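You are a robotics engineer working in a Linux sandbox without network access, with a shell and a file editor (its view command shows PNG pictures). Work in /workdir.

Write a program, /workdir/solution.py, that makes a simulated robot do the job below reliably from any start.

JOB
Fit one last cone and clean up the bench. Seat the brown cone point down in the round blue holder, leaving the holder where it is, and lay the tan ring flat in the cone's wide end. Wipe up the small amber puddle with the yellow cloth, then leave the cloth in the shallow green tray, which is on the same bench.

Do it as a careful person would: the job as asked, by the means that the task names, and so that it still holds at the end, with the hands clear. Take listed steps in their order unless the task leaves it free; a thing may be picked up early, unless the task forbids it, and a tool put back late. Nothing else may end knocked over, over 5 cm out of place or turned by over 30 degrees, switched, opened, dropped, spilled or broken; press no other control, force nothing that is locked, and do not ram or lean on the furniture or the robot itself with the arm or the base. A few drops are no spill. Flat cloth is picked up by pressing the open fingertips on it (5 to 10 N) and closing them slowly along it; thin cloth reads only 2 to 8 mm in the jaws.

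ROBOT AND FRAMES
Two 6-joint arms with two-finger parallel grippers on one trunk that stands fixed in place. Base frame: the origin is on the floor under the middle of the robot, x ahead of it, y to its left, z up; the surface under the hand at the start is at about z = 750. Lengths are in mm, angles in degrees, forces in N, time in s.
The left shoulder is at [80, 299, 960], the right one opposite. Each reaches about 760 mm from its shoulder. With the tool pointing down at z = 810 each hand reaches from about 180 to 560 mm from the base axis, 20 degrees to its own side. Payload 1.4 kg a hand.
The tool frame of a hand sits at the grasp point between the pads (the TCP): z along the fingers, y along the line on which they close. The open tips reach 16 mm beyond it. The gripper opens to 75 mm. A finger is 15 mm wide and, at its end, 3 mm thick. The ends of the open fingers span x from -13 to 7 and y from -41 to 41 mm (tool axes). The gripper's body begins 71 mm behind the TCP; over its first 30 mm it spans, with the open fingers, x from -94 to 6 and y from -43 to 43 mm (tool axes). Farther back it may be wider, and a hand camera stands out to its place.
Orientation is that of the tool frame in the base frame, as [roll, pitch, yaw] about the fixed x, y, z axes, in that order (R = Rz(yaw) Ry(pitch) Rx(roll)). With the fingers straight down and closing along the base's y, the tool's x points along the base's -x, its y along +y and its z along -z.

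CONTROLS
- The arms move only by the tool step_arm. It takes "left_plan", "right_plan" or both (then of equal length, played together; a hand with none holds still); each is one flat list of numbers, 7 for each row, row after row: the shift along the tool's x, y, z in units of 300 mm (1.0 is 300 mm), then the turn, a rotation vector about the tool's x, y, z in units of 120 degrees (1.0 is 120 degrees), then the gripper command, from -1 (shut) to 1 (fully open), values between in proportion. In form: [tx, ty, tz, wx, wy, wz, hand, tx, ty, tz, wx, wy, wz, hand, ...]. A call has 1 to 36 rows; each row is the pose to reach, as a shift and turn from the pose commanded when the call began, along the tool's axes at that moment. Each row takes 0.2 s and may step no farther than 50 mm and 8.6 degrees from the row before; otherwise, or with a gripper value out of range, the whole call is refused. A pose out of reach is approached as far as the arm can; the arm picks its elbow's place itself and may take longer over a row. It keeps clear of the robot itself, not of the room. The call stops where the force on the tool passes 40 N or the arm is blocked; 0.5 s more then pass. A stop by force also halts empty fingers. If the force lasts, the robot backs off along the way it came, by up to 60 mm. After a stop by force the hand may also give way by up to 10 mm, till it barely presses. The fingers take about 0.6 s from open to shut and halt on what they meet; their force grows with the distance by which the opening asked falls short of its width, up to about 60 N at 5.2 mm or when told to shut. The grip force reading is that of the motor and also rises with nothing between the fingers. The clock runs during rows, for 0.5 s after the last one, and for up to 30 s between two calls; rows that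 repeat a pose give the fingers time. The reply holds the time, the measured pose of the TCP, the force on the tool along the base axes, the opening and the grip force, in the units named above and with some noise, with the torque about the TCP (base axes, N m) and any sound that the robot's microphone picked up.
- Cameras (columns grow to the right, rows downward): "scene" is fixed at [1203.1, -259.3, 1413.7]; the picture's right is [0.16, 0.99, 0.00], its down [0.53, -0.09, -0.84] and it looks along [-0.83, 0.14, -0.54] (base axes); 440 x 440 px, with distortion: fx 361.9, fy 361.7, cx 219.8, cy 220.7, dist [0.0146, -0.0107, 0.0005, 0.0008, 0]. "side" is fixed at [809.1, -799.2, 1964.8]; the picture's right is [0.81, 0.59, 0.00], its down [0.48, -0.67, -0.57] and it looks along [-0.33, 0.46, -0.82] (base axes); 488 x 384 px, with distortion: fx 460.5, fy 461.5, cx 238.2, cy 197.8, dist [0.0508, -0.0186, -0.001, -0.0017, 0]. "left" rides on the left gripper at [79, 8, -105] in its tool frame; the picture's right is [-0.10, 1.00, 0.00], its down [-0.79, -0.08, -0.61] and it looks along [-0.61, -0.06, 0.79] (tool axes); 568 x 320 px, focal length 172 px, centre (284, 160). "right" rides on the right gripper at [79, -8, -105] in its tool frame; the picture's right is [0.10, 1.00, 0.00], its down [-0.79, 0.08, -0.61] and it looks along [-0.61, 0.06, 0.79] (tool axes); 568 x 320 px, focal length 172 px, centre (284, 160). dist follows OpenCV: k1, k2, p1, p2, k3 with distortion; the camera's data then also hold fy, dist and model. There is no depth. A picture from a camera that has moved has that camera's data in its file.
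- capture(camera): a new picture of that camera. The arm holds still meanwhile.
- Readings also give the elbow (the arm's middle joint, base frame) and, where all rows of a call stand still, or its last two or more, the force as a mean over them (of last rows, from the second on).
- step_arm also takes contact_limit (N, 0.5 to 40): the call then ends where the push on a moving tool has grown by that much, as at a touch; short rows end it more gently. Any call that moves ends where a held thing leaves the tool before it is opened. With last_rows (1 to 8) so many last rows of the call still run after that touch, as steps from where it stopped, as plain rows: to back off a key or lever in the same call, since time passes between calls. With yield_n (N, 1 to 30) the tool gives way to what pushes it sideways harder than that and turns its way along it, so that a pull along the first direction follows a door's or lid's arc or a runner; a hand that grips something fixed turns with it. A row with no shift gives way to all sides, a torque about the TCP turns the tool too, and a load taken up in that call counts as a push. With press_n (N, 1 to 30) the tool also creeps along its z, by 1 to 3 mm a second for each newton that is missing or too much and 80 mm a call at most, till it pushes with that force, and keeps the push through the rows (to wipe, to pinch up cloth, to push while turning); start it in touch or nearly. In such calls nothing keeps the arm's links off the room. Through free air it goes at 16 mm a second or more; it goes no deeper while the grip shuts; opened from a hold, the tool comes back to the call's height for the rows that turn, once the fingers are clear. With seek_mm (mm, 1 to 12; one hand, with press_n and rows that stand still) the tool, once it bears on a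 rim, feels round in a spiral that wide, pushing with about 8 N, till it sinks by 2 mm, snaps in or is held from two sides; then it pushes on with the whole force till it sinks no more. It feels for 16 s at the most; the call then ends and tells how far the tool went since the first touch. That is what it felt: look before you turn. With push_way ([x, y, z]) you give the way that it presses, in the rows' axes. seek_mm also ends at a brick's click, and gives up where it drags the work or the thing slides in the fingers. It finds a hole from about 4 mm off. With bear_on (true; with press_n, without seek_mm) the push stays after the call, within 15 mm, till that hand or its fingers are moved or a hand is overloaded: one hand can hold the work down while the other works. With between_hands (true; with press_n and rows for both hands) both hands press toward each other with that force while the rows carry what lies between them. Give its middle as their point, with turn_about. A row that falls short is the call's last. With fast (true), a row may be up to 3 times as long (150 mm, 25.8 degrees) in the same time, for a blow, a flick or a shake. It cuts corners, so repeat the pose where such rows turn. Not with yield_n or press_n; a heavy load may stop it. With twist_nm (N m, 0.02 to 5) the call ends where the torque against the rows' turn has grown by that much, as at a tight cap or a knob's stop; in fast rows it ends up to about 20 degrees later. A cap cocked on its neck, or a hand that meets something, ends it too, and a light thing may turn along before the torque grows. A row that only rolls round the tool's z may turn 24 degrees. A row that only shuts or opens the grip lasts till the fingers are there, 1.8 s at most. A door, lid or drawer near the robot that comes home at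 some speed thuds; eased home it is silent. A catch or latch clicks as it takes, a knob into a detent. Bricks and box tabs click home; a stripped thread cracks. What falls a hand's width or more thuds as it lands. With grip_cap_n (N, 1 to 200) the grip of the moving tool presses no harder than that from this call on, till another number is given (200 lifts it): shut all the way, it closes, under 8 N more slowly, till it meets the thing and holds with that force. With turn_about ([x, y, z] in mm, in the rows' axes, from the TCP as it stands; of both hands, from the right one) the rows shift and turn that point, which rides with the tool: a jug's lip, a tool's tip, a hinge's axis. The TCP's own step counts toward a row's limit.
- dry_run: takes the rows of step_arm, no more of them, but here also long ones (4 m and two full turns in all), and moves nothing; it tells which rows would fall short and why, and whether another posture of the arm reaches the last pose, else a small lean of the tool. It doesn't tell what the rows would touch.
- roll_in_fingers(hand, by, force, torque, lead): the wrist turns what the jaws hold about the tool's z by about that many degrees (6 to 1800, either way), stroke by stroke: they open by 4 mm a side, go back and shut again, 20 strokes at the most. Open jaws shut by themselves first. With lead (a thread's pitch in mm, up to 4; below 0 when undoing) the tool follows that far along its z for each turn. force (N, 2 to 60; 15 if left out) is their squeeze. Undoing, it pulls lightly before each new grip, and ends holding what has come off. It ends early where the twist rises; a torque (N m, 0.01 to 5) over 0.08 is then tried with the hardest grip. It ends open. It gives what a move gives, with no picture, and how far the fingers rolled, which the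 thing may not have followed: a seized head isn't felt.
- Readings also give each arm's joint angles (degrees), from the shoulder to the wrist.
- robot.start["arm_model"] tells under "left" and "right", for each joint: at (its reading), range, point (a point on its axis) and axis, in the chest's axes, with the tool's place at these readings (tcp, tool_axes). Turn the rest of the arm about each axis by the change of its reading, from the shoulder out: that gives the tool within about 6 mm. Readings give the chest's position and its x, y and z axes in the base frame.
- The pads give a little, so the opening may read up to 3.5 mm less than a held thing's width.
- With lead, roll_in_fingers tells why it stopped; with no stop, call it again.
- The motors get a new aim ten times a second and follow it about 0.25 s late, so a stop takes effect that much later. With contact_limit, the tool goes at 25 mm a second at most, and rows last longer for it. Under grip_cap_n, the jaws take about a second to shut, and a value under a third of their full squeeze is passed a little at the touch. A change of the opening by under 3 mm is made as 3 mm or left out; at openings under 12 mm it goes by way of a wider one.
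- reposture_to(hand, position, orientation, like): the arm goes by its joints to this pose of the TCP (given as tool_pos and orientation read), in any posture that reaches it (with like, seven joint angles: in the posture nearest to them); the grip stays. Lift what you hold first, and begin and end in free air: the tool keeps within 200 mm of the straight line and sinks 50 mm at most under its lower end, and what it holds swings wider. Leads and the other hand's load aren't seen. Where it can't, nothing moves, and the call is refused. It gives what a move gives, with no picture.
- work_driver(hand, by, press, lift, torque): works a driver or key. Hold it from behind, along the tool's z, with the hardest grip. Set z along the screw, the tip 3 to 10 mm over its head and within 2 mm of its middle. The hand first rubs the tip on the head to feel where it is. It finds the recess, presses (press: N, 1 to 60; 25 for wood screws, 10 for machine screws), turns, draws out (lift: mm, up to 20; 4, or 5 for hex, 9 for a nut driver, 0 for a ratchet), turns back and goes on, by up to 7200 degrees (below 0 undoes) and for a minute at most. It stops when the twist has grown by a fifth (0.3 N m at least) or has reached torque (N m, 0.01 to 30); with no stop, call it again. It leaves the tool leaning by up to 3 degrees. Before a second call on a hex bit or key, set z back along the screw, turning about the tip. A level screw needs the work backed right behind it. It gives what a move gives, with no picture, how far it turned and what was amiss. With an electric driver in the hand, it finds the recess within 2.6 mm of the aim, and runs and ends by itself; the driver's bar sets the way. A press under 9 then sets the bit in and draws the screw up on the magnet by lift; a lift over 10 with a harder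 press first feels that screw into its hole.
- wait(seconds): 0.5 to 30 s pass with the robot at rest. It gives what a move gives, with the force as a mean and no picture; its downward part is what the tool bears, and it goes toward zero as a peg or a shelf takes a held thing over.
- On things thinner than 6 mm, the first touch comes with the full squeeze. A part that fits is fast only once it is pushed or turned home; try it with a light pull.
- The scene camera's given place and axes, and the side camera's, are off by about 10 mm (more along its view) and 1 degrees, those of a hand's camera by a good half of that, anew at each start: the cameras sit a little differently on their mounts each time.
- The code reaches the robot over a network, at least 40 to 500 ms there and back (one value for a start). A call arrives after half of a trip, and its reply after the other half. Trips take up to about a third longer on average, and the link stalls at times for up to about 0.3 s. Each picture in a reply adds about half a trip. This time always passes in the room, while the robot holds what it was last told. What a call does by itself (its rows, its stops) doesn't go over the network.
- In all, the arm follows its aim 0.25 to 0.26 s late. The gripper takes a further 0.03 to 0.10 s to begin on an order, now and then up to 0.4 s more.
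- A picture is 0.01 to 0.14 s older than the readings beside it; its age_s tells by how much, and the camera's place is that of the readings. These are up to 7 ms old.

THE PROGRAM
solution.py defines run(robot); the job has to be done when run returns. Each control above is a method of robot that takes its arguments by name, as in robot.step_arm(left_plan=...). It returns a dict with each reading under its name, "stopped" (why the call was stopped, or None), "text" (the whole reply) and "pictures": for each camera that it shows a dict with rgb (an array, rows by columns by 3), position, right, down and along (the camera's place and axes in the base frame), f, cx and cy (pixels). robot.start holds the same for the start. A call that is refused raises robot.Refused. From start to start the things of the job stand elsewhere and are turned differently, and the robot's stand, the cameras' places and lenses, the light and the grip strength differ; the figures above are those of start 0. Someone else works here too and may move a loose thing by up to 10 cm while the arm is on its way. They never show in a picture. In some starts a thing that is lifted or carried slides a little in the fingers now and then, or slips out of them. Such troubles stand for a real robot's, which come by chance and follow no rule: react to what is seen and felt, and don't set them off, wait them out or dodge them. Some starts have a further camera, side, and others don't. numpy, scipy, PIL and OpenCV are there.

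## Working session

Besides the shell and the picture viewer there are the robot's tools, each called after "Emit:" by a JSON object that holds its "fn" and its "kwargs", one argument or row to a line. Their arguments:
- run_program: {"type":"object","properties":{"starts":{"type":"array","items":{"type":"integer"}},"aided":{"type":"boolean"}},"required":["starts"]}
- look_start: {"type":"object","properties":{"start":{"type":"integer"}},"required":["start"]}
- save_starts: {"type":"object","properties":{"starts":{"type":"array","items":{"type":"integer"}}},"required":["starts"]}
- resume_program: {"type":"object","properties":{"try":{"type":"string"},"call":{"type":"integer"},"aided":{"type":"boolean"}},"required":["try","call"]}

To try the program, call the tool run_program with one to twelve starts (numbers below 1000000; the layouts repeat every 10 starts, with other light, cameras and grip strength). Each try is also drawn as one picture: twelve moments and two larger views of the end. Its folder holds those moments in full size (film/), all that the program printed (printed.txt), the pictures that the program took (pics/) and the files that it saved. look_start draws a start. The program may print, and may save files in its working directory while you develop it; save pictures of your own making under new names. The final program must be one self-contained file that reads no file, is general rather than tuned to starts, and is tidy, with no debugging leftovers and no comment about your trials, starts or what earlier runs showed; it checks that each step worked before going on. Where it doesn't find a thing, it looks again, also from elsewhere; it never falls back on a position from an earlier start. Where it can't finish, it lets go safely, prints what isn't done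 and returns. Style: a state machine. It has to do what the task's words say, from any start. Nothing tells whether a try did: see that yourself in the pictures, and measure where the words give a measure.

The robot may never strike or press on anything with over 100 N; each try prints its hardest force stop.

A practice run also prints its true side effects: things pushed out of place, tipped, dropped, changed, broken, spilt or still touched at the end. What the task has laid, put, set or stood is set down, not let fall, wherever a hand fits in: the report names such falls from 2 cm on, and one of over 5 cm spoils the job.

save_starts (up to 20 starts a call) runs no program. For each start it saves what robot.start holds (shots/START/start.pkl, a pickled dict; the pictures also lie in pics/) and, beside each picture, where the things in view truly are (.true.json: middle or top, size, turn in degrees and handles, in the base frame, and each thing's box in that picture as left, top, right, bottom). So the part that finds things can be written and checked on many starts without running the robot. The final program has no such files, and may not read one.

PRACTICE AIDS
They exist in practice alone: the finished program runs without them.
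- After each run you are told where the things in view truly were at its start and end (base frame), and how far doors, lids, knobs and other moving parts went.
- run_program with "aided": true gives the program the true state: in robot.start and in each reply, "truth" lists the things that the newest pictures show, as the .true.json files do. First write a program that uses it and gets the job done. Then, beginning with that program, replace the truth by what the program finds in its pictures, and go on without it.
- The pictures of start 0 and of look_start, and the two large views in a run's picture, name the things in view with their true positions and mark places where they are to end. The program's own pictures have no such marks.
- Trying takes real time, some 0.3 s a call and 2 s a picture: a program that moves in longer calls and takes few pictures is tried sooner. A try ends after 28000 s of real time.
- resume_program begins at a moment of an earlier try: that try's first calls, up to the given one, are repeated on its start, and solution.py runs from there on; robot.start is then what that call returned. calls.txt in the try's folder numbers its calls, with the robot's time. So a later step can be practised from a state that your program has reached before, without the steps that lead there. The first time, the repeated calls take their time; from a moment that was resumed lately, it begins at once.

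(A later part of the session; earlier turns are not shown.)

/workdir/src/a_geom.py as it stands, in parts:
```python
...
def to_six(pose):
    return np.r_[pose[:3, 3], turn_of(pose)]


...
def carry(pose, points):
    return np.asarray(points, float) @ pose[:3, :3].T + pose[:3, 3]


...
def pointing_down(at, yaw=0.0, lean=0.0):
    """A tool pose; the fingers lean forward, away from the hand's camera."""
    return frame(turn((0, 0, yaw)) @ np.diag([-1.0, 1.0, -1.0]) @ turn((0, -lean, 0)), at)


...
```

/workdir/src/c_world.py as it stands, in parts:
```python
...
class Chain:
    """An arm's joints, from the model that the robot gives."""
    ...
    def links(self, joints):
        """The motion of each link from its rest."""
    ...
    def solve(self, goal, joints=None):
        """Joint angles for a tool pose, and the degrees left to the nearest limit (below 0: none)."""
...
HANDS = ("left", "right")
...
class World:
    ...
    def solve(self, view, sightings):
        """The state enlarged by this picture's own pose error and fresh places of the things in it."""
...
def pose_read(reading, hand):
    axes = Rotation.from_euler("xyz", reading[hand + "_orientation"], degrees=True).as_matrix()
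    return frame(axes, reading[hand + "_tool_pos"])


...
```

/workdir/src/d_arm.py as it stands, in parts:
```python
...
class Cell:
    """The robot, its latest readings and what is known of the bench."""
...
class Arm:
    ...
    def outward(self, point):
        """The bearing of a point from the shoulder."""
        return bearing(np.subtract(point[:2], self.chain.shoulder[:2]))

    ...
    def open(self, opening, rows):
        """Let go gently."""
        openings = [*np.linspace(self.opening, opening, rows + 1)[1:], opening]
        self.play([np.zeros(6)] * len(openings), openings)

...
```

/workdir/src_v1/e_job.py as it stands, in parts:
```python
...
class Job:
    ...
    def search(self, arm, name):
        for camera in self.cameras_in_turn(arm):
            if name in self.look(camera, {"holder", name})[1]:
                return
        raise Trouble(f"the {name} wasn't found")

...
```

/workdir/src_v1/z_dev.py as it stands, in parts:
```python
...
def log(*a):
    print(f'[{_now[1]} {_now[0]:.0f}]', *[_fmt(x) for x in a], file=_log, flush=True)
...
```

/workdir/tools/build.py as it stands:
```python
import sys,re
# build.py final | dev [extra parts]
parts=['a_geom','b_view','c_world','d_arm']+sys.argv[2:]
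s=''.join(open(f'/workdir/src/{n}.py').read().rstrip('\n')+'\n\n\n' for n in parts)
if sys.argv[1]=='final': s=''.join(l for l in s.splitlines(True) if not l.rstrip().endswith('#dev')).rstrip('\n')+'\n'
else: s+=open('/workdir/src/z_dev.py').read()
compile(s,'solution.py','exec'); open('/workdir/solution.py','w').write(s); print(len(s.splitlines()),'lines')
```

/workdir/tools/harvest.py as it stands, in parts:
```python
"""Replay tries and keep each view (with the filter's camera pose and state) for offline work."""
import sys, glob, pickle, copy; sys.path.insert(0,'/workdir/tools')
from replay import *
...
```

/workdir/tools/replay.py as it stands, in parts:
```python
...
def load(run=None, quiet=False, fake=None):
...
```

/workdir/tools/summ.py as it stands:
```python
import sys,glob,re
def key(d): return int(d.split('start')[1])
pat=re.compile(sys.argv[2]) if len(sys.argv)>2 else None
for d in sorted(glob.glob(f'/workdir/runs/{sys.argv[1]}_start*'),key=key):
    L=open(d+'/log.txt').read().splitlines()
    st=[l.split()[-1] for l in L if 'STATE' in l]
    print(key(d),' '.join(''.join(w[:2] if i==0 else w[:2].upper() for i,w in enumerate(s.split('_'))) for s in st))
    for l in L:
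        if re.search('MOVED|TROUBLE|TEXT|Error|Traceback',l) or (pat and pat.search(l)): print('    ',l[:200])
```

```bash
cd /workdir && grep -n -A32 'STATE take_ring' runs/017_start124/log.txt | head -60 | cut -c1-240; python3 tools/summ.py 017 'seated|laid|amber left|in tray|confirm ' | cut -c1-170 | grep -v "didn't get"
```

```text
42:[22 38] STATE take_ring
43-[22 38] choose ring ((5.6 21.36 35) (2.92 81.52 15) (1.04 21.25 25))
44-[23 42] move left [249.0 216.7 900.0] off [2.3 -2.8 1.2 -0.7 -0.4 -0.0] F [2.7 0.1 1.8] w 74.9 el 147.8
45-[24 42] survey left holder:0.92/0.72[459.2 190.6 90.5] cone:0.97/0.61[458.3 190.9 90.9] ring:0.90/0.86[343.5 227.7 -113.1]
46-[25 45]    TEXT left hand out of reach, approached as far as the arm can: row 8 (row 8: the arm would meet the robot's body; short by 11.0 mm and 0.0 degrees)
47-[25 45] move left [317.5 224.5 801.0] off [-12.7 0.0 20.6 0.6 -0.0 0.3] F [-0.8 0.5 3.1] w 74.9 el 153.5
48-[26 46]    TEXT left hand out of reach, approached as far as the arm can: row 1 (row 1: the arm would meet the robot's body; short by 12.0 mm and 0.0 degrees)
49-[26 46] move left [317.5 224.5 801.0] off [-12.8 0.0 20.6 0.6 -0.0 0.3] F [-0.9 -1.5 2.8] w 74.9 el 153.5
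50-[27 47]    TEXT left hand out of reach, approached as far as the arm can: row 1 (row 1: the arm would meet the robot's body; short by 13.0 mm and 0.0 degrees)
51-[27 47] move left [317.5 224.5 801.0] off [-12.8 0.1 20.5 0.6 -0.0 0.3] F [-0.8 -0.6 1.9] w 74.9 el 153.5
52-[28 48]    TEXT left hand out of reach, approached as far as the arm can: row 1 (row 1: the arm would meet the robot's body; short by 13.0 mm and 0.0 degrees)
53-[28 48] move left [317.5 224.5 801.0] off [-12.9 0.1 20.5 0.6 -0.0 0.3] F [-0.5 -1.3 1.8] w 74.9 el 153.5
54-[29 48]    TEXT left hand out of reach, approached as far as the arm can: row 1 (row 1: the arm would meet the robot's body; short by 12.0 mm and 0.0 degrees)
55-[29 48] move left [317.5 224.5 801.0] off [-12.9 0.1 20.5 0.6 -0.0 0.3] F [-1.6 -0.5 2.7] w 74.9 el 153.5
56-[30 49]    TEXT left hand out of reach, approached as far as the arm can: row 1 (row 1: the arm would meet the robot's body; short by 13.0 mm and 0.0 degrees)
57-[30 49] move left [317.5 224.5 801.0] off [-12.8 0.2 20.3 0.6 -0.0 0.3] F [-1.0 -0.9 2.2] w 74.9 el 153.5
58-[30 49] TROUBLE the left hand didn't get to [317. 224. 801.]
59-[30 49]    TRUE (brown cone (451 191 804) 31 1 (754 854) ) (tan ring (335 227 758) -113 0 (750 766) ) (yellow wiping cloth (608 -50 751) None None None 752) (cone holder (451 191 776) -89 0 (750 802) )
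60-[30 49] STATE recover
61-[31 52] move left [249.9 216.9 900.0] off [-3.0 2.0 -2.4 -0.1 0.2 -0.1] F [1.4 1.9 -3.2] w 74.9 el 148.5
62-[31 52] STATE next_step
63:[31 52] STATE take_ring
64-[31 52] choose ring ((5.61 21.67 35) (2.9 81.82 15) (0.87 21.56 25))
65-[32 53] move left [248.7 216.1 900.0] off [-0.2 1.4 -0.7 0.3 0.3 0.0] F [-1.5 -0.4 -1.7] w 74.9 el 147.9
66-[33 53] survey left holder:0.93/0.72[459.3 190.7 90.5] cone:0.98/0.58[458.4 191.0 90.9] ring:0.91/0.85[343.6 227.7 -112.9]
67-[34 56]    TEXT left hand out of reach, approached as far as the arm can: row 8 (row 8: the arm would meet the robot's body; short by 7.0 mm and 0.0 degrees)
68-[34 56] move left [317.5 224.5 801.0] off [-7.2 -5.2 21.0 0.0 -0.4 0.1] F [0.8 -1.9 1.6] w 74.9 el 152.5
69-[35 57]    TEXT left hand out of reach, approached as far as the arm can: row 1 (row 1: the arm would meet the robot's body; short by 13.0 mm and 0.0 degrees)
70-[35 57] move left [317.5 224.5 801.0] off [-7.2 -5.2 20.9 0.0 -0.4 0.1] F [-0.2 -2.2 3.0] w 74.9 el 152.5
71-[36 58]    TEXT left hand out of reach, approached as far as the arm can: row 1 (row 1: the arm would meet the robot's body; short by 12.0 mm and 0.0 degrees)
72-[36 58] move left [317.5 224.5 801.0] off [-7.3 -5.1 20.9 0.0 -0.4 0.1] F [-0.2 -1.4 1.9] w 74.9 el 152.5
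73-[37 59]    TEXT left hand out of reach, approached as far as the arm can: row 1 (row 1: the arm would meet the robot's body; short by 11.0 mm and 0.0 degrees)
74-[37 59] move left [317.5 224.5 801.0] off [-7.3 -5.1 20.7 0.0 -0.4 0.1] F [-0.1 -1.8 1.6] w 74.9 el 152.6
75-[38 60]    TEXT left hand out of reach, approached as far as the arm can: row 1 (row 1: the arm would meet the robot's body; short by 12.0 mm and 0.0 degrees)
76-[38 60] move left [317.5 224.5 801.0] off [-7.3 -5.1 20.7 0.0 -0.4 0.1] F [-0.5 -0.7 1.8] w 74.9 el 152.6
77-[39 61]    TEXT left hand out of reach, approached as far as the arm can: row 1 (row 1: the arm would meet the robot's body; short by 11.0 mm and 0.0 degrees)
78-[39 61] move left [317.5 224.5 801.0] off [-7.4 -5.0 20.6 0.0 -0.4 0.1] F [0.8 -1.4 2.4] w 74.9 el 152.6
79-[39 61] TROUBLE the left hand didn't get to [318. 224. 801.]
80-[39 61]    TRUE (brown cone (451 191 804) 31 1 (754 854) ) (tan ring (335 227 758) -113 0 (750 766) ) (yellow wiping cloth (608 -50 751) None None None 752) (cone holder (451 191 776) -89 0 (750 802) )
81-[39 61] STATE recover
82-[40 63] move left [254.9 212.6 900.0] off [0.4 1.2 -0.2 -0.5 -0.5 -0.4] F [0.5 1.7 -3.0] w 74.9 el 148.1
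83-[40 63] STATE next_step
84:[40 63] STATE take_ring
85-[40 63] choose ring ((5.61 21.83 35) (2.89 81.98 15) (0.7 21.72 25))
86-[41 64] move left [248.7 215.9 900.0] off [0.2 0.3 1.2 0.0 -0.2 0.0] F [0.6 2.2 -0.8] w 74.9 el 147.8
87-[42 64] survey left holder:0.93/0.72[459.4 190.7 90.5] cone:0.98/0.57[458.3 190.9 90.9] ring:0.90/0.85[343.6 227.7 -113.0]
88-[43 67]    TEXT left hand out of reach, approached as far as the arm can: row 8 (row 8: the arm would meet the robot's body; short by 9.0 mm and 0.0 degrees)
89-[43 67] move left [317.6 224.5 801.0] off [-10.2 -2.8 20.2 0.2 -0.2 0.3] F [-0.9 -1.7 1.8] w 74.9 el 153.2
90-[44 68]    TEXT left hand out of reach, approached as far as the arm can: row 1 (row 1: the arm would meet the robot's body; short by 11.0 mm and 0.0 degrees)
91-[44 68] move left [317.6 224.5 801.0] off [-10.2 -2.8 20.2 0.2 -0.2 0.3] F [-0.1 -1.1 2.4] w 74.9 el 153.2
92-[45 69]    TEXT left hand out of reach, approached as far as the arm can: row 1 (row 1: the arm would meet the robot's body; short by 12.0 mm and 0.0 degrees)
93-[45 69] move left [317.6 224.5 801.0] off [-10.3 -2.8 20.1 0.2 -0.2 0.3] F [0.0 -0.7 2.4] w 74.9 el 153.2
94-[46 70]    TEXT left hand out of reach, approached as far as the arm can: row 1 (row 1: the arm would meet the robot's body; short by 12.0 mm and 0.0 degrees)
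95-[46 70] move left [317.6 224.5 801.0] off [-10.3 -2.7 20.1 0.2 -0.2 0.3] F [-1.2 -1.3 2.6] w 74.9 el 153.2
96-[47 71]    TEXT left hand out of reach, approached as far as the arm can: row 1 (row 1: the arm would meet the robot's body; short by 12.0 mm and 0.0 degrees)
97-[47 71] move left [317.6 224.5 801.0] off [-10.3 -2.7 20.0 0.2 -0.2 0.3] F [-1.1 -0.9 2.1] w 74.9 el 153.2
98-[48 72]    TEXT left hand out of reach, approached as far as the arm can: row 1 (row 1: the arm would meet the robot's body; short by 12.0 mm and 0.0 degrees)
99-[48 72] move left [317.6 224.5 801.0] off [-10.4 -2.7 20.0 0.2 -0.2 0.3] F [-0.8 -0.8 2.4] w 74.9 el 153.2
100-[48 72] TROUBLE the left hand didn't get to [318. 225. 801.]
101-[48 72]    TRUE (brown cone (451 191 804) 31 1 (754 854) ) (tan ring (335 227 758) -113 0 (750 766) ) (yellow wiping cloth (608 -50 751) None None None 752) (cone holder (451 191 776) -89 0 (750 802) )
120 be neST taCO seCO seSO seCO chCO neST taRI laRI chRI neST taCL drCL taCL neST wi chWI neST stCL chCL co neST fiRI chRI neST wi
     [27 48] seated 0.99 0.88 [-0.8 0.5 -0.1 -0.0 0.4 -0.3]
     [33 58] MOVED? cone [-71.3 31.8 0.2] 0.96 0.34
     [46 82] laid 0.98 0.94 90 [-0.7 -1.8 -0.5 -1.3 -0.7 -0.1]
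     [49 88] MOVED? cone [-224.1 94.5 2.4] 0.7 0.45
     [88 177] amber left (None 0 0)
     [98 200] in tray 10124 -53.94
     [99 200] confirm {'holder'} 0.98
     [102 204] laid 0.99 0.94 89 [-0.6 -1.7 -0.5 -1.1 -0.9 -0.3]
121 be neST taCO seCO chCO neST taRI laRI chRI neST taCL drCL taCL neST wi chWI neST stCL chCL co neST fiRI chRI neST wi
     [28 44] seated 0.99 0.88 [-0.3 0.8 -0.2 0.3 0.2 58.3]
     [56 85] laid 0.98 0.93 84 [-0.8 1.3 -0.1 0.5 -0.2 -0.1]
     [98 178] amber left (0 0 None)
     [108 199] in tray 14876 -38.93
     [109 199] confirm {'holder'} 0.99
     [112 203] laid 0.98 0.93 82 [-1.0 1.0 -0.2 0.7 -0.0 0.3]
122 be neST taCO seCO chCO neST taRI laRI chRI neST taCL drCL taCL neST wi chWI neST stCL chCL co neST fiRI chRI neST wi
     [21 33] seated 0.98 0.88 [-1.0 0.9 0.0 0.5 0.7 -0.1]
     [42 63] laid 0.99 0.93 81 [-0.9 -0.3 2.6 2.4 1.0 0.4]
     [84 142] amber left (0 0 0)
     [94 159] in tray 11120 -54.38
     [95 159] confirm {'holder'} 1
     [98 162] laid 0.98 0.94 82 [-1.0 -0.3 2.4 2.0 0.7 0.4]
123 be neST taCO seCO chCO neST taRI laRI chRI neST taCL drCL taCL neST wi chWI neST stCL chCL co neST fiRI chRI neST wi
     [19 37] seated 0.99 0.88 [-0.2 0.2 -0.3 -0.1 0.1 60.1]
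     [39 74] laid 0.99 0.94 90 [1.1 0.5 0.1 0.7 0.5 0.5]
     [80 162] amber left (0 0 0)
     [90 184] in tray 9144 -64.63
     [91 184] confirm {'holder'} 0.96
     [94 188] laid 0.99 0.94 89 [0.8 0.4 0.2 0.6 0.7 -0.0]
124 be neST taCO seCO chCO neST taRI re neST taRI re neST taRI re neST taRI re neST taRI re neST taRI re neST taRI re neST taRI re neST taCL drCL taCL neST wi chWI neST s
     [22 38] seated 0.98 0.87 [1.1 1.3 -0.1 0.5 -0.6 0.8]
     [25 45]    TEXT left hand out of reach, approached as far as the arm can: row 8 (row 8: the arm would meet the robot's body; short by 11.0 mm and 0.0 degrees)
     [26 46]    TEXT left hand out of reach, approached as far as the arm can: row 1 (row 1: the arm would meet the robot's body; short by 12.0 mm and 0.0 degrees)
     [27 47]    TEXT left hand out of reach, approached as far as the arm can: row 1 (row 1: the arm would meet the robot's body; short by 13.0 mm and 0.0 degrees)
     [28 48]    TEXT left hand out of reach, approached as far as the arm can: row 1 (row 1: the arm would meet the robot's body; short by 13.0 mm and 0.0 degrees)
     [29 48]    TEXT left hand out of reach, approached as far as the arm can: row 1 (row 1: the arm would meet the robot's body; short by 12.0 mm and 0.0 degrees)
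     [30 49]    TEXT left hand out of reach, approached as far as the arm can: row 1 (row 1: the arm would meet the robot's body; short by 13.0 mm and 0.0 degrees)
     [34 56]    TEXT left hand out of reach, approached as far as the arm can: row 8 (row 8: the arm would meet the robot's body; short by 7.0 mm and 0.0 degrees)
     [35 57]    TEXT left hand out of reach, approached as far as the arm can: row 1 (row 1: the arm would meet the robot's body; short by 13.0 mm and 0.0 degrees)
     [36 58]    TEXT left hand out of reach, approached as far as the arm can: row 1 (row 1: the arm would meet the robot's body; short by 12.0 mm and 0.0 degrees)
     [37 59]    TEXT left hand out of reach, approached as far as the arm can: row 1 (row 1: the arm would meet the robot's body; short by 11.0 mm and 0.0 degrees)
     [38 60]    TEXT left hand out of reach, approached as far as the arm can: row 1 (row 1: the arm would meet the robot's body; short by 12.0 mm and 0.0 degrees)
     [39 61]    TEXT left hand out of reach, approached as far as the arm can: row 1 (row 1: the arm would meet the robot's body; short by 11.0 mm and 0.0 degrees)
     [43 67]    TEXT left hand out of reach, approached as far as the arm can: row 8 (row 8: the arm would meet the robot's body; short by 9.0 mm and 0.0 degrees)
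     [44 68]    TEXT left hand out of reach, approached as far as the arm can: row 1 (row 1: the arm would meet the robot's body; short by 11.0 mm and 0.0 degrees)
     [45 69]    TEXT left hand out of reach, approached as far as the arm can: row 1 (row 1: the arm would meet the robot's body; short by 12.0 mm and 0.0 degrees)
     [46 70]    TEXT left hand out of reach, approached as far as the arm can: row 1 (row 1: the arm would meet the robot's body; short by 12.0 mm and 0.0 degrees)
     [47 71]    TEXT left hand out of reach, approached as far as the arm can: row 1 (row 1: the arm would meet the robot's body; short by 12.0 mm and 0.0 degrees)
     [48 72]    TEXT left hand out of reach, approached as far as the arm can: row 1 (row 1: the arm would meet the robot's body; short by 12.0 mm and 0.0 degrees)
     [52 79]    TEXT left hand out of reach, approached as far as the arm can: row 8 (row 8: the arm would meet the robot's body; short by 15.0 mm and 0.0 degrees)
     [53 80]    TEXT left hand out of reach, approached as far as the arm can: row 1 (row 1: the arm would meet the robot's body; short by 13.0 mm and 0.0 degrees)
     [54 81]    TEXT left hand out of reach, approached as far as the arm can: row 1 (row 1: the arm would meet the robot's body; short by 14.0 mm and 0.0 degrees)
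     [55 82]    TEXT left hand out of reach, approached as far as the arm can: row 1 (row 1: the arm would meet the robot's body; short by 14.0 mm and 0.0 degrees)
     [56 82]    TEXT left hand out of reach, approached as far as the arm can: row 1 (row 1: the arm would meet the robot's body; short by 15.0 mm and 0.0 degrees)
     [57 83]    TEXT left hand out of reach, approached as far as the arm can: row 1 (row 1: the arm would meet the robot's body; short by 13.0 mm and 0.0 degrees)
     [61 90]    TEXT left hand out of reach, approached as far as the arm can: row 8 (row 8: the arm would meet the robot's body; short by 11.0 mm and 0.0 degrees)
     [62 91]    TEXT left hand out of reach, approached as far as the arm can: row 1 (row 1: the arm would meet the robot's body; short by 14.0 mm and 0.0 degrees)
     [63 92]    TEXT left hand out of reach, approached as far as the arm can: row 1 (row 1: the arm would meet the robot's body; short by 13.0 mm and 0.0 degrees)
     [64 93]    TEXT left hand out of reach, approached as far as the arm can: row 1 (row 1: the arm would meet the robot's body; short by 13.0 mm and 0.0 degrees)
     [65 94]    TEXT left hand out of reach, approached as far as the arm can: row 1 (row 1: the arm would meet the robot's body; short by 13.0 mm and 0.0 degrees)
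     [66 95]    TEXT left hand out of reach, approached as far as the arm can: row 1 (row 1: the arm would meet the robot's body; short by 12.0 mm and 0.0 degrees)
     [70 102]    TEXT left hand out of reach, approached as far as the arm can: row 8 (row 8: the arm would meet the robot's body; short by 13.0 mm and 0.0 degrees)
     [71 102]    TEXT left hand out of reach, approached as far as the arm can: row 1 (row 1: the arm would meet the robot's body; short by 13.0 mm and 0.0 degrees)
     [72 103]    TEXT left hand out of reach, approached as far as the arm can: row 1 (row 1: the arm would meet the robot's body; short by 13.0 mm and 0.0 degrees)
     [73 104]    TEXT left hand out of reach, approached as far as the arm can: row 1 (row 1: the arm would meet the robot's body; short by 14.0 mm and 0.0 degrees)
     [74 105]    TEXT left hand out of reach, approached as far as the arm can: row 1 (row 1: the arm would meet the robot's body; short by 13.0 mm and 0.0 degrees)
     [75 106]    TEXT left hand out of reach, approached as far as the arm can: row 1 (row 1: the arm would meet the robot's body; short by 13.0 mm and 0.0 degrees)
     [79 113]    TEXT left hand out of reach, approached as far as the arm can: row 8 (row 8: the arm would meet the robot's body; short by 8.0 mm and 0.0 degrees)
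     [80 114]    TEXT left hand out of reach, approached as far as the arm can: row 1 (row 1: the arm would meet the robot's body; short by 11.0 mm and 1.0 degrees)
     [81 115]    TEXT left hand out of reach, approached as far as the arm can: row 1 (row 1: the arm would meet the robot's body; short by 11.0 mm and 0.0 degrees)
     [82 116]    TEXT left hand out of reach, approached as far as the arm can: row 1 (row 1: the arm would meet the robot's body; short by 12.0 mm and 0.0 degrees)
     [83 117]    TEXT left hand out of reach, approached as far as the arm can: row 1 (row 1: the arm would meet the robot's body; short by 11.0 mm and 0.0 degrees)
     [84 118]    TEXT left hand out of reach, approached as far as the arm can: row 1 (row 1: the arm would meet the robot's body; short by 11.0 mm and 0.0 degrees)
     [88 125]    TEXT left hand out of reach, approached as far as the arm can: row 8 (row 8: the arm would meet the robot's body; short by 9.0 mm and 0.0 degrees)
     [89 126]    TEXT left hand out of reach, approached as far as the arm can: row 1 (row 1: the arm would meet the robot's body; short by 12.0 mm and 0.0 degrees)
     [90 126]    TEXT left hand out of reach, approached as far as the arm can: row 1 (row 1: the arm would meet the robot's body; short by 12.0 mm and 0.0 degrees)
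     [91 127]    TEXT left hand out of reach, approached as far as the arm can: row 1 (row 1: the arm would meet the robot's body; short by 12.0 mm and 0.0 degrees)
     [92 128]    TEXT left hand out of reach, approached as far as the arm can: row 1 (row 1: the arm would meet the robot's body; short by 13.0 mm and 0.0 degrees)
     [93 129]    TEXT left hand out of reach, approached as far as the arm can: row 1 (row 1: the arm would meet the robot's body; short by 11.0 mm and 0.0 degrees)
     [133 210] amber left (0 0 0)
     [143 240] in tray 13200 -41.86
125 be neST taCO seCO chCO neST taRI laRI chRI neST taCL drCL taCL neST wi chWI neST stCL chCL co neST fiRI chRI neST wi
     [23 38] seated 0.99 0.88 [0.2 1.1 -0.8 0.2 -0.0 0.5]
     [44 71] laid 0.98 0.94 83 [0.6 0.9 0.8 1.8 0.6 -0.2]
     [84 164] amber left (None 0 0)
     [94 188] in tray 11704 -64.66
     [95 188] confirm {'holder'} 0.69
     [98 192] laid 0.98 0.94 90 [0.4 1.1 0.6 2.0 0.7 -0.2]
126 be neST taCO seCO chCO neST taRI laRI chRI neST taCL drCL taCL neST wi chWI neST stCL chCL co neST fiRI chRI neST wi
     [20 35] seated 0.99 0.86 [1.3 -1.3 0.9 -0.5 -0.4 -0.3]
     [39 68] laid 0.99 0.91 90 [0.8 0.4 0.6 0.5 0.3 0.3]
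     [79 158] amber left (0 0 0)
     [89 179] in tray 9600 -60.8
     [90 179] confirm set() 0
     [94 183] laid 0.98 0.93 89 [0.9 0.1 0.2 0.5 0.2 0.1]
127 be neST taCO seCO chCO neST taRI laRI chRI neST taCL drCL taCL neST wi chWI neST stCL chCL co neST fiRI chRI neST wi
     [22 42] seated 0.99 0.88 [-0.4 -1.0 -0.8 -0.5 0.2 0.2]
     [50 94] laid 0.98 0.93 88 [-2.6 -0.3 -1.4 0.1 -0.2 -0.2]
     [89 183] amber left (0 0 0)
     [99 206] in tray 13752 -44.67
     [100 206] confirm set() 0
     [104 213] laid 0.98 0.93 88 [-2.0 -0.5 -1.2 -0.1 -0.1 0.0]
128 be neST taCO seCO seSO seCO chCO neST taRI laRI chRI neST taCL drCL taCL drCL taCL neST wi chWI neST stCL chCL co neST fiRI chRI neST wi
     [27 42] seated 0.98 0.88 [-1.0 0.6 -0.0 0.2 0.5 -0.6]
     [52 78] laid 0.98 0.94 97 [0.1 -0.2 1.4 0.1 1.4 -0.0]
     [114 201] amber left (None 0 0)
     [124 223] in tray 10328 -39.91
     [125 223] confirm {'holder'} 0.97
     [128 227] laid 0.98 0.94 97 [-0.0 -0.6 1.1 0.2 1.3 -0.3]
129 be neST taCO seCO chCO neST taRI laRI chRI neST taCL drCL taCL neST wi chWI neST stCL chCL co neST wi
     [21 33] seated 0.99 0.89 [-0.3 1.0 -0.2 0.3 0.2 -0.4]
     [45 68] laid 0.99 0.94 89 [-0.6 -2.5 -1.4 -0.5 0.3 0.1]
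     [87 150] amber left (0 0 0)
     [97 173] in tray 11036 -50.88
     [98 173] confirm {'holder', 'cone'} 0.95
```

```bash
cd /workdir && cat > tools/summ.py <<'EOF'
import sys,glob,re
def key(d): return int(d.split('start')[1].split('_')[0])
pat=re.compile(sys.argv[2]) if len(sys.argv)>2 else None
for d in sorted(glob.glob(f'/workdir/runs/{sys.argv[1]}_start*'),key=key):
    L=open(d+'/log.txt').read().splitlines()
    st=[l.split()[-1] for l in L if 'STATE' in l and 'next_step' not in l]
    print(key(d),' '.join(''.join(w[:2] if i==0 else w[:2].upper() for i,w in enumerate(s.split('_'))) for s in st))
    seen={}
    for l in L:
        if re.search('MOVED|TROUBLE|TEXT|FAULT|Error|Traceback',l) or (pat and pat.search(l)):
            k=re.sub(r'[-\d.]+','',l); seen[k]=seen.get(k,0)+1
            if seen[k]<=(2 if 'TEXT' in l or 'TROUBLE' in l else 6): print('    ',l[:170])
EOF
cat > src/x6.py <<'EOF'
def run(robot):
    import pickle
    cell = Cell(robot); rng = np.random.default_rng(1); out = []
    for hand, sign in (("left", 1), ("right", -1)):
        arm = cell.arms[hand]; start = inv(pose_read(robot.start, hand)); n = 0
        while n < (500 if hand == "left" else 200):
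            at = np.array([rng.uniform(180, 420), sign * rng.uniform(-60, 520), rng.uniform(760, 1000)])
            tool = pointing_down(at, arm.outward(at) + rng.uniform(-90, 90), rng.uniform(-10, 45))
            joints, room = arm.chain.solve(tool)
            if room < 1: continue
            n += 1
            six = to_six(start @ tool)
            r = robot.dry_run(**{hand + "_plan": np.r_[six[:3] / 300, six[3:] / 120, 1].tolist()})
            if n < 4: print({k: v for k, v in r.items() if k != 'pictures'})
            out.append((hand, tool, joints, r["text"]))
    pickle.dump((out, {k: v for k, v in robot.start.items() if k != 'pictures'}), open("dry.pkl", "wb"))
EOF
python3 tools/build.py dev x6
```

```text
1045 lines
```

Emit:
{"fn": "run_program", "kwargs": {
  "starts": [4],
  "aided": true
}}

```text
start 4: the program ran to its end; ended at 102 s after 700 calls; force stops 0; side effects: none; picture: runs/018_start4/film.png
truly, at the start (base frame, mm): brown cone middle [329.0, 122.0, 799.0], turned 6.0 degrees; blue cone holder top [450.0, 190.0, 755.0], turned -90.0 degrees; tan ring middle [335.0, 227.0, 758.0], turned -113.0 degrees; yellow wiping cloth middle [608.0, -50.0, 751.0], its own corners [[503.0, 48.0, 751.0], [507.0, -149.0, 751.0], [706.0, -145.0, 751.0], [701.0, 52.0, 752.0]], 100% lying open; green packing tray middle [385.0, -405.0, 775.0], turned 84.0 degrees; cone holder middle [450.0, 190.0, 776.0], turned -90.0 degrees; glue bottle middle [570.0, 350.0, 804.0], turned -80.0 degrees
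truly, at the end (base frame, mm): brown cone middle [329.0, 122.0, 799.0], turned 6.0 degrees; blue cone holder top [450.0, 190.0, 755.0], turned -90.0 degrees; tan ring middle [335.0, 227.0, 758.0], turned -113.0 degrees; yellow wiping cloth middle [608.0, -50.0, 751.0], its own corners [[503.0, 48.0, 751.0], [507.0, -149.0, 751.0], [706.0, -145.0, 751.0], [701.0, 52.0, 752.0]], 100% lying open; green packing tray middle [385.0, -405.0, 775.0], turned 84.0 degrees; cone holder middle [450.0, 190.0, 776.0], turned -90.0 degrees; glue bottle middle [570.0, 350.0, 804.0], turned -80.0 degrees
y 21.0 mm and 11.0 degrees; no clear posture reaches the last pose from here; it does with the tool turned by [1.0, 15.0, 0.0] degrees about the base axes)', 'truth': [{'name': 'brown cone', 'centre': [329.0, 122.0, 799.0], 'size': [82.0, 71.0, 99.0], 'yaw': 6.0, 'tilt': 0, 'foot_top_z': [750.0, 849.0]}, {'name': 'blue cone holder', 'top': [450.0, 190.0, 755.0], 'size': [36.0, 36.0], 'yaw': -90.0}, {'name': 'tan ring', 'centre': [335.0, 227.0, 758.0], 'size': [67.0, 58.0, 16.0], 'yaw': -113.0, 'tilt': 0, 'foot_top_z': [750.0, 766.0]}, {'name': 'yellow wiping cloth', 'centre': [608.0, -50.0, 751.0], 'corners': [[706.0, -145.0, 751.0], [701.0, 52.0, 752.0], [503.0, 48.0, 751.0], [507.0, -149.0, 751.0]], 'top_z': 752.0, 'own_corners': [[503.0, 48.0, 751.0], [507.0, -149.0, 751.0], [706.0, -145.0, 751.0], [701.0, 52.0, 752.0]], 'lies_open': 1.0}, {'name': 'green packing tray', 'centre': [385.0, -405.0, 775.0], 'size': [250.0, 300.0, 50.0], 'yaw': 84.0, 'tilt': 0, 'foot_top_z': [750.0, 800.0]}, {'name': 'cone holder', 'centre': [450.0, 190.0, 776.0], 'size': [84.0, 80.0, 52.0], 'yaw': -90.0, 'tilt': 0, 'foot_top_z': [750.0, 802.0]}, {'name': 'glue bottle', 'centre': [570.0, 350.0, 804.0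], 'size': [34.0, 23.0, 108.0], 'yaw': -80.0, 'tilt': 0, 'foot_top_z': [750.0, 858.0]}]}
{'stopped': None, 'text': 'every row is in reach', 'every row is in reach': '', 'truth': [{'name': 'brown cone', 'centre': [329.0, 122.0, 799.0], 'size': [82.0, 71.0, 99.0], 'yaw': 6.0, 'tilt': 0, 'foot_top_z': [750.0, 849.0]}, {'name': 'blue cone holder', 'top': [450.0, 190.0, 755.0], 'size': [36.0, 36.0], 'yaw': -90.0}, {'name': 'tan ring', 'centre': [335.0, 227.0, 758.0], 'size': [67.0, 58.0, 16.0], 'yaw': -113.0, 'tilt': 0, 'foot_top_z': [750.0, 766.0]}, {'name': 'yellow wiping cloth', 'centre': [608.0, -50.0, 751.0], 'corners': [[706.0, -145.0, 751.0], [701.0, 52.0, 752.0], [503.0, 48.0, 751.0], [507.0, -149.0, 751.0]], 'top_z': 752.0, 'own_corners': [[503.0, 48.0, 751.0], [507.0, -149.0, 751.0], [706.0, -145.0, 751.0], [701.0, 52.0, 752.0]], 'lies_open': 1.0}, {'name': 'green packing tray', 'centre': [385.0, -405.0, 775.0], 'size': [250.0, 300.0, 50.0], 'yaw': 84.0, 'tilt': 0, 'foot_top_z': [750.0, 800.0]}, {'name': 'cone holder', 'centre': [450.0, 190.0, 776.0], 'size': [84.0, 80.0, 52.0], 'yaw': -90.0, 'tilt': 0, 'foot_top_z': [750.0, 802.0]}, {'name': 'glue bottle', 'centre': [570.0, 350.0, 804.0], 'size': [34.0, 23.0, 108.0], 'yaw': -80.0, 'tilt': 0, 'foot_top_z': [750.0, 858.0]}]}
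```

```bash
cd /workdir && cat > /tmp/t2.py <<'EOF'
import sys; sys.path.insert(0,'/workdir/tools')
from lib import *
import re,collections
out,start=pickle.load(open('/workdir/runs/018_start4/dry.pkl','rb'))
print(collections.Counter(re.sub(r'[-\d.]+','',t)[:110] for _,_,_,t in out).most_common(8))
ch={h:Chain(start,h) for h in HANDS}
print(ch['left'].points, ch['left'].limits.T)
X=[];Y=[]
for h,tool,j,t in out:
    L=ch[h].links(j); P=np.array([carry(l,p) for l,p in zip(L,ch[h].points)])
    bad='every row' not in t
    s=np.array([1,1 if h=='left' else -1,1])
    X.append(np.r_[j,P[3]*s,P[4]*s,P[5]*s,carry(tool,(79,0,-105))*s,tool[:3,3]*s]);Y.append(bad)
    
X=np.array(X);Y=np.array(Y);print(Y.mean())
names='j0 j1 j2 j3 j4 j5 p3x p3y p3z p4x p4y p4z p5x p5y p5z cx cy cz tx ty tz'.split()
for i,n in enumerate(names):
    o=np.sort(X[:,i]); e=[(min(((X[:,i]>t)!=Y).mean(),((X[:,i]<t)!=Y).mean()),t) for t in o]
    print(n,np.round(min(e),3),end=' | ')
print()
for x,(h,tool,j,t) in zip(X,out):
    if 'every row' not in t and x[2]<148: print(h,x[[0,1,2,3,4,5]].round(),x[6:9].round(),x[15:18].round(),t[t.find('(row 1:')+7:][:60])
np.savez('/tmp/dry.npz',X=X,Y=Y)
EOF
python3 /tmp/t2.py | cut -c1-400 | head -70
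```

```text
[('every row is in reach', 537), ('left hand would fall short: row  (row : the arm would meet the other arm; short by  mm and  degrees; no clear ', 81), ("left hand would fall short: row  (row : the arm would meet the robot's body; short by  mm and  degrees; no cle", 31), ("right hand would fall short: row  (row : the arm would meet the robot's body; short by  mm and  degrees; no cl", 18), ('right
[[  60.   299.7  919.1]
 [  77.2  289.5  960. ]
 [ 136.7  254.  1214.7]
 [ 353.1  125.4 1230.7]
 [ 386.3  105.7 1156.3]
 [ 351.9  125.9 1121.4]] [[-148.  -88.    2.  -88.    2. -118.]
 [ 173.  118.  175.   88.  178.  118.]]
0.23285714285714285
j0 [ 0.14 44.11] | j1 [ 0.21 33.79] | j2 [  0.18 149.16] | j3 [0.22 2.91] | j4 [ 0.23 46.65] | j5 [ 0.23 96.89] | p3x [  0.21 194.74] | p3y [ 0.13 46.1 ] | p3z [   0.22 1004.09] | p4x [  0.19 238.11] | p4y [0.12 9.32] | p4z [  0.23 922.23] | p5x [  0.21 227.09] | p5y [ 0.12 35.08] | p5z [  0.23 915.11] | cx [  0.21 129.2 ] | cy [ 0.17 71.41] | cz [  0.22 841.21] | tx [  0.22 205.03] | ty [ 0.13 26
left [ 55.  28.  97.  52.  87. -50.] [ 279.   -9. 1100.] [310. 102. 955.]  the arm would meet the other arm; short by 92.0 mm and 55.0
left [ 46.  27.  99.  63. 132. 103.] [ 319.   30. 1101.] [283.  -1. 900.]  the arm would meet the other arm; short by 18.0 mm and 10.0
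left [ 53.  18. 100.  48. 109.  51.] [ 266.   23. 1151.] [189.   8. 974.]  the arm would meet the other arm; short by 72.0 mm and 12.0
left [ 69.  13. 108.  32. 115.  40.] [ 177.   -1. 1141.] [130.  -7. 954.]  the arm would meet the other arm; short by 98.0 mm and 20.0
left [ 46.  30.  96.  55.  86. -84.] [ 325.   21. 1098.] [403. 109. 954.]  the arm would meet the other arm; short by 55.0 mm and 44.0
left [ 51.   8. 114.  31.  78. -21.] [ 248.   71. 1144.] [250. 118. 964.]  the arm would meet the other arm; short by 18.0 mm and 9.0 
left [ 65.  20. 119.  22. 112.  49.] [ 193.   13. 1059.] [125.   9. 877.]  the arm would meet the other arm; short by 137.0 mm and 19.
left [ 57.  31. 104.  39.  86. -37.] [ 263.  -13. 1053.] [274.  95. 903.]  the arm would meet the other arm; short by 127.0 mm and 53.
left [52. 37. 78. 64. 96. 81.] [ 324.  -36. 1122.] [223. -94. 975.]  the arm would meet the other arm; short by 105.0 mm and 15.
left [ 53.  36.  98.  28. 101.  31.] [ 295.  -15. 1046.] [222.  -1. 874.]  the arm would meet the other arm; short by 128.0 mm and 15.
left [ 52.  10. 146.   7. 109.  46.] [ 197.  127. 1023.] [127. 113. 844.]  the arm would meet the robot's body; short by 18.0 mm and 2
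left [49. 50. 60. 71. 89. 30.] [ 372.  -57. 1102.] [253. -16. 970.]  the arm would meet the other arm; short by 123.0 mm and 10.
left [ 59.  40.  97.  35.  80. -50.] [ 265.  -45. 1025.] [306.  46. 865.]  the arm would meet the other arm; short by 176.0 mm and 70.
left [64. 15. 84. 75. 96. 43.] [ 209.   -5. 1236.] [ 107.   27. 1083.]  the arm would meet the other arm; short by 118.0 mm and 15.
left [50. 45. 60. 83. 87. 18.] [ 355.  -50. 1143.] [ 238.   27. 1027.]  the arm would meet the other arm; short by 89.0 mm and 18.0
left [ 70.  37. 105.  38. 115.  88.] [ 189.  -55. 1019.] [109. -83. 836.]  the arm would meet the other arm; short by 195.0 mm and 21.
left [ 61.  12.  86.  81.  80. -87.] [ 219.   13. 1241.] [ 312.   71. 1086.]  the arm would meet the other arm; short by 91.0 mm and 103.
left [ 54.  28.  78.  54. 126.  58.] [ 291.  -23. 1183.] [254. -53. 986.]  the arm would meet the other arm; short by 106.0 mm and 26.
left [ 44.  43.  63.  75.  95. -76.] [ 386.  -13. 1143.] [ 448.   99. 1019.]  the arm would meet the other arm; short by 88.0 mm and 65.0
left [ 48.  44.  84.  35.  79. -33.] [ 352.  -20. 1042.] [353.  60. 873.]  the arm would meet the other arm; short by 105.0 mm and 33.
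left [52. 51. 74. 59. 87. 39.] [ 342.  -62. 1036.] [214. -30. 912.]  the arm would meet the other arm; short by 119.0 mm and 6.0
left [ 52.  17.  95.  73.  92. -21.] [ 276.   27. 1174.] [ 234.  154. 1051.]  the arm would meet the other arm; short by 28.0 mm and 25.0
left [ 68.  28. 118.  26. 106.  60.] [ 183.   -8. 1026.] [ 90.  -8. 856.]  the arm would meet the other arm; short by 171.0 mm and 12.
left [57. 26. 80. 73. 92. 76.] [ 271.  -27. 1187.] [ 158.  -66. 1046.]  the arm would meet the other arm; short by 112.0 mm and 12.
left [ 65.  11. 118.  32. 124.  58.] [ 188.   31. 1112.] [142.   9. 918.]  the arm would meet the other arm; short by 71.0 mm and 17.0
left [ 71.  21.  81.  71.  86. -28.] [ 182.  -47. 1213.] [ 203.   57. 1062.]  the arm would meet the other arm; short by 150.0 mm and 74.
left [ 62.  26. 125.  19. 127.  75.] [ 203.   29. 1009.] [151.   3. 813.]  the arm would meet the other arm; short by 70.0 mm and 12.0
left [ 50.  36. 103.  22. 111.  45.] [ 304.    5. 1030.] [241. -12. 847.]  the arm would meet the other arm; short by 98.0 mm and 12.0
left [46. 42. 63. 76. 89. 41.] [ 371.  -25. 1148.] [ 245.  -11. 1017.]  the arm would meet the other arm; short by 86.0 mm and 2.0 
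left [ 52.  12. 136.  36. 124.  97.] [ 215.   98. 1042.] [164.  56. 848.]  the arm would meet the robot's body; short by 13.0 mm and 4
left [ 44.  16.  83.  79.  90. -17.] [ 309.   60. 1233.] [ 250.  164. 1095.]  the arm would meet the other arm; short by 7.0 mm and 12.0 
left [ 57.  37.  61.  84. 126.  94.] [ 293.  -63. 1195.] [240. -98. 999.]  the arm would meet the other arm; short by 100.0 mm and 33.
left [ 62.  34.  72.  81.  93. -24.] [ 257.  -72. 1169.] [ 244.   66. 1051.]  the arm would meet the other arm; short by 99.0 mm and 58.0
left [ 70.  18. 105.  53.  86. -41.] [ 178.  -17. 1128.] [222.  86. 981.]  the arm would meet the other arm; short by 127.0 mm and 70.
left [ 64.  33. 114.  33.  87. -76.] [ 214.  -13. 1010.] [306.  64. 869.]  the arm would meet the other arm; short by 173.0 mm and 92.
left [45. 18. 92. 51. 95. 14.] [ 309.   52. 1183.] [ 244.   82. 1014.]  the arm would meet the other arm; short by 32.0 mm and 10.0
left [ 59.  17. 112.  40.  91.   3.] [ 229.   21. 1103.] [174.  99. 947.]  the arm would meet the other arm; short by 101.0 mm and 30.
left [53. 34. 58. 73. 97. 25.] [ 312.  -30. 1231.] [ 234.    0. 1066.]  the arm would meet the other arm; short by 104.0 mm and 19.
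left [ 58.  22. 139. -14. 115.  33.] [194.  83. 992.] [165.  65. 804.]  the arm would meet the robot's body; short by 48.0 mm and 9
left [48. 45. 92. 22. 91.  2.] [ 338.  -13. 1009.] [292.  33. 838.]  the arm would meet the other arm; short by 108.0 mm and 19.
left [ 47.  11. 117.  23.  68. -34.] [ 264.   80. 1118.] [285. 117. 932.]  the arm would meet the other arm; short by 30.0 mm and 16.0
left [ 51.  22. 133.  25. 121.  90.] [ 235.   86. 1007.] [179.  39. 817.]  the arm would meet the robot's body; short by 34.0 mm and 8
left [ 61.  17. 147. -12. 124.  46.] [168. 104. 993.] [137.  79. 800.]  the arm would meet the robot's body; short by 49.0 mm and 9
left [ 64.  23. 128.   6. 101.  25.] [ 189.   36. 1015.] [132.  63. 840.]  the arm would meet the other arm; short by 149.0 mm and 25.
left [ 49.  57.  68.  59.  93. -30.] [ 371.  -61. 1010.] [343.  69. 886.]  the arm would meet the other arm; short by 126.0 mm and 38.
left [51. 40. 58. 77. 94. 38.] [ 336.  -43. 1189.] [ 228.  -22. 1041.]  the arm would meet the other arm; short by 96.0 mm and 8.0 
left [48. 40. 67. 64. 89. -8.] [ 356.  -28. 1148.] [301.  57. 996.]  the arm would meet the other arm; short by 98.0 mm and 31.0
left [ 72.  36. 109.  34.  86. -66.] [ 176.  -47. 1010.] [264.  31. 866.]  the arm would meet the other arm; short by 212.0 mm and 99.
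left [ 60.  31. 125.   3. 125.  57.] [218.  31. 986.] [177.   5. 791.]  the arm would meet the other arm; short by 107.0 mm and 17.
left [ 54.  26.  93.  60. 130.  88.] [ 281.   -7. 1130.] [236. -39. 930.]  the arm would meet the other arm; short by 56.0 mm and 22.0
left [46. 55. 76. 57. 88. 15.] [382. -30. 998.] [263.  42. 880.]  the arm would meet the other arm; short by 93.0 mm and 11.0
left [ 58.   7. 125.  32. 126.  64.] [ 205.   68. 1103.] [160.  40. 907.]  the arm would meet the other arm; short by 32.0 mm and 10.0
left [ 56.   3. 136.  33.  77. -58.] [ 196.  100. 1078.] [245. 184. 913.]  the arm would meet the robot's body; short by 18.0 mm and 1
left [64. 20. 87. 68. 95. 47.] [ 217.  -27. 1192.] [ 111.    1. 1042.]  the arm would meet the other arm; short by 131.0 mm and 12.
left [ 40.  43.  59.  72.  83. -51.] [ 410.   11. 1156.] [ 416.  119. 1004.]  the arm would meet the other arm; short by 28.0 mm and 15.0
left [ 61.  14. 108.  39.  61. -55.] [ 218.   18. 1135.] [264.  55. 945.]  the arm would meet the other arm; short by 93.0 mm and 52.0
left [ 62.  -1. 120.  55.  78. -65.] [ 180.   72. 1157.] [247. 149. 995.]  the arm would meet the other arm; short by 42.0 mm and 35.0
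left [ 55.  32.  68.  66.  83. -25.] [ 297.  -39. 1198.] [ 290.   48. 1035.]  the arm would meet the other arm; short by 120.0 mm and 53.
left [ 48.  34.  99.  41. 110.  72.] [ 321.   13. 1055.] [242. -33. 881.]  the arm would meet the other arm; short by 32.0 mm and 5.0 
left [ 42.  37.  61.  75.  79. -54.] [ 379.   14. 1199.] [ 398.  112. 1038.]  the arm would meet the other arm; short by 56.0 mm and 37.0
```

```bash
cd /workdir && cat > /tmp/t3.py <<'EOF'
import sys; sys.path.insert(0,'/workdir/tools')
from lib import *
import re,collections
from scipy.optimize import differential_evolution
out,start=pickle.load(open('/workdir/runs/018_start4/dry.pkl','rb'))
ch={h:Chain(start,h) for h in HANDS}
print(collections.Counter((re.findall(r'row 1: ([^;]*);',t)+['ok'])[0][:60] for _,_,_,t in out).most_common(8))
P=[];Y=[];J=[];S=[]
for h,tool,j,t in out:
    if 'every row' not in t and "robot's body" not in t: continue
    L=ch[h].links(j); p=np.array([carry(l,p) for l,p in zip(L,ch[h].points)])
    s=np.array([1,1 if h=='left' else -1,1])
    P.append(np.array([p[3],p[4],p[5],carry(tool,(79,0,-105)),carry(tool,(-45,0,-100)),tool[:3,3]])*s); Y.append('every row' not in t); J.append(j); S.append(float((re.findall(r'short by ([\d.]+)',t)+[0])[0]))
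P=np.array(P);Y=np.array(Y);J=np.array(J);S=np.array(S);print(len(Y),Y.sum())
for k,n in enumerate('p3 p4 p5 cam body tcp'.split()):
    def d(v): 
        q=P[:,k]; return norm(np.c_[np.maximum(q[:,0]-v[0],0),np.maximum(np.abs(q[:,1])-v[1],0),np.maximum(q[:,2]-v[2],0)],axis=1)-v[3]
    r=differential_evolution(lambda v:((d(v)<0)!=Y).sum()+0.001*np.abs(d(v)[(d(v)<0)!=Y]).sum(),[(-50,200),(0,400),(800,1200),(20,250)],seed=1,maxiter=150,tol=0)
    print(n,r.x.round(),round(r.fun,1))
o=np.argsort(J[:,2])
print([(int(J[i,2]),int(S[i])) for i in o if Y[i]])
print('ok with el>148:',sorted(int(J[i,2]) for i in o if not Y[i] and J[i,2]>148))
np.savez('/tmp/dry.npz',P=P,Y=Y,J=J,S=S)
EOF
python3 /tmp/t3.py | cut -c1-900
```

```text
[('ok', 537), ('the arm would meet the other arm', 101), ("the arm would meet the robot's body", 61), ('joint 4 at its end (1 is at the shoulder)', 1)]
598 61
p3 [-18. 400. 954. 250.] 17.3
p4 [ 17. 400. 901. 250.] 22.5
p5 [ 13. 400. 828. 250.] 24.5
cam [ 66. 384. 800. 136.] 28.8
body [ 27. 400. 855. 212.] 27.7
tcp [ -9. 400. 800. 216.] 40.6
[(125, 11), (125, 32), (131, 38), (133, 34), (135, 18), (136, 13), (138, 16), (138, 209), (139, 48), (142, 65), (142, 23), (143, 27), (145, 18), (146, 59), (146, 49), (148, 39), (149, 4), (150, 128), (150, 55), (151, 72), (152, 151), (152, 58), (153, 37), (153, 44), (153, 54), (154, 142), (154, 101), (155, 175), (156, 9), (156, 14), (157, 49), (157, 91), (158, 34), (158, 61), (158, 42), (158, 43), (159, 127), (160, 58), (160, 213), (160, 60), (160, 7), (160, 62), (160, 174), (161, 22), (161, 5), (161, 52), (161, 96), (161, 55), (161, 85), (162, 29), (163, 145), (163, 62), (164, 66), (165, 19), (166, 32), (167, 152), (167, 85), (167, 35), (171, 142), (172, 58), (173, 153)]
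ok with el>148: [148, 149, 149, 149, 150, 151, 151, 152, 152, 153, 155, 157, 159, 160]
```

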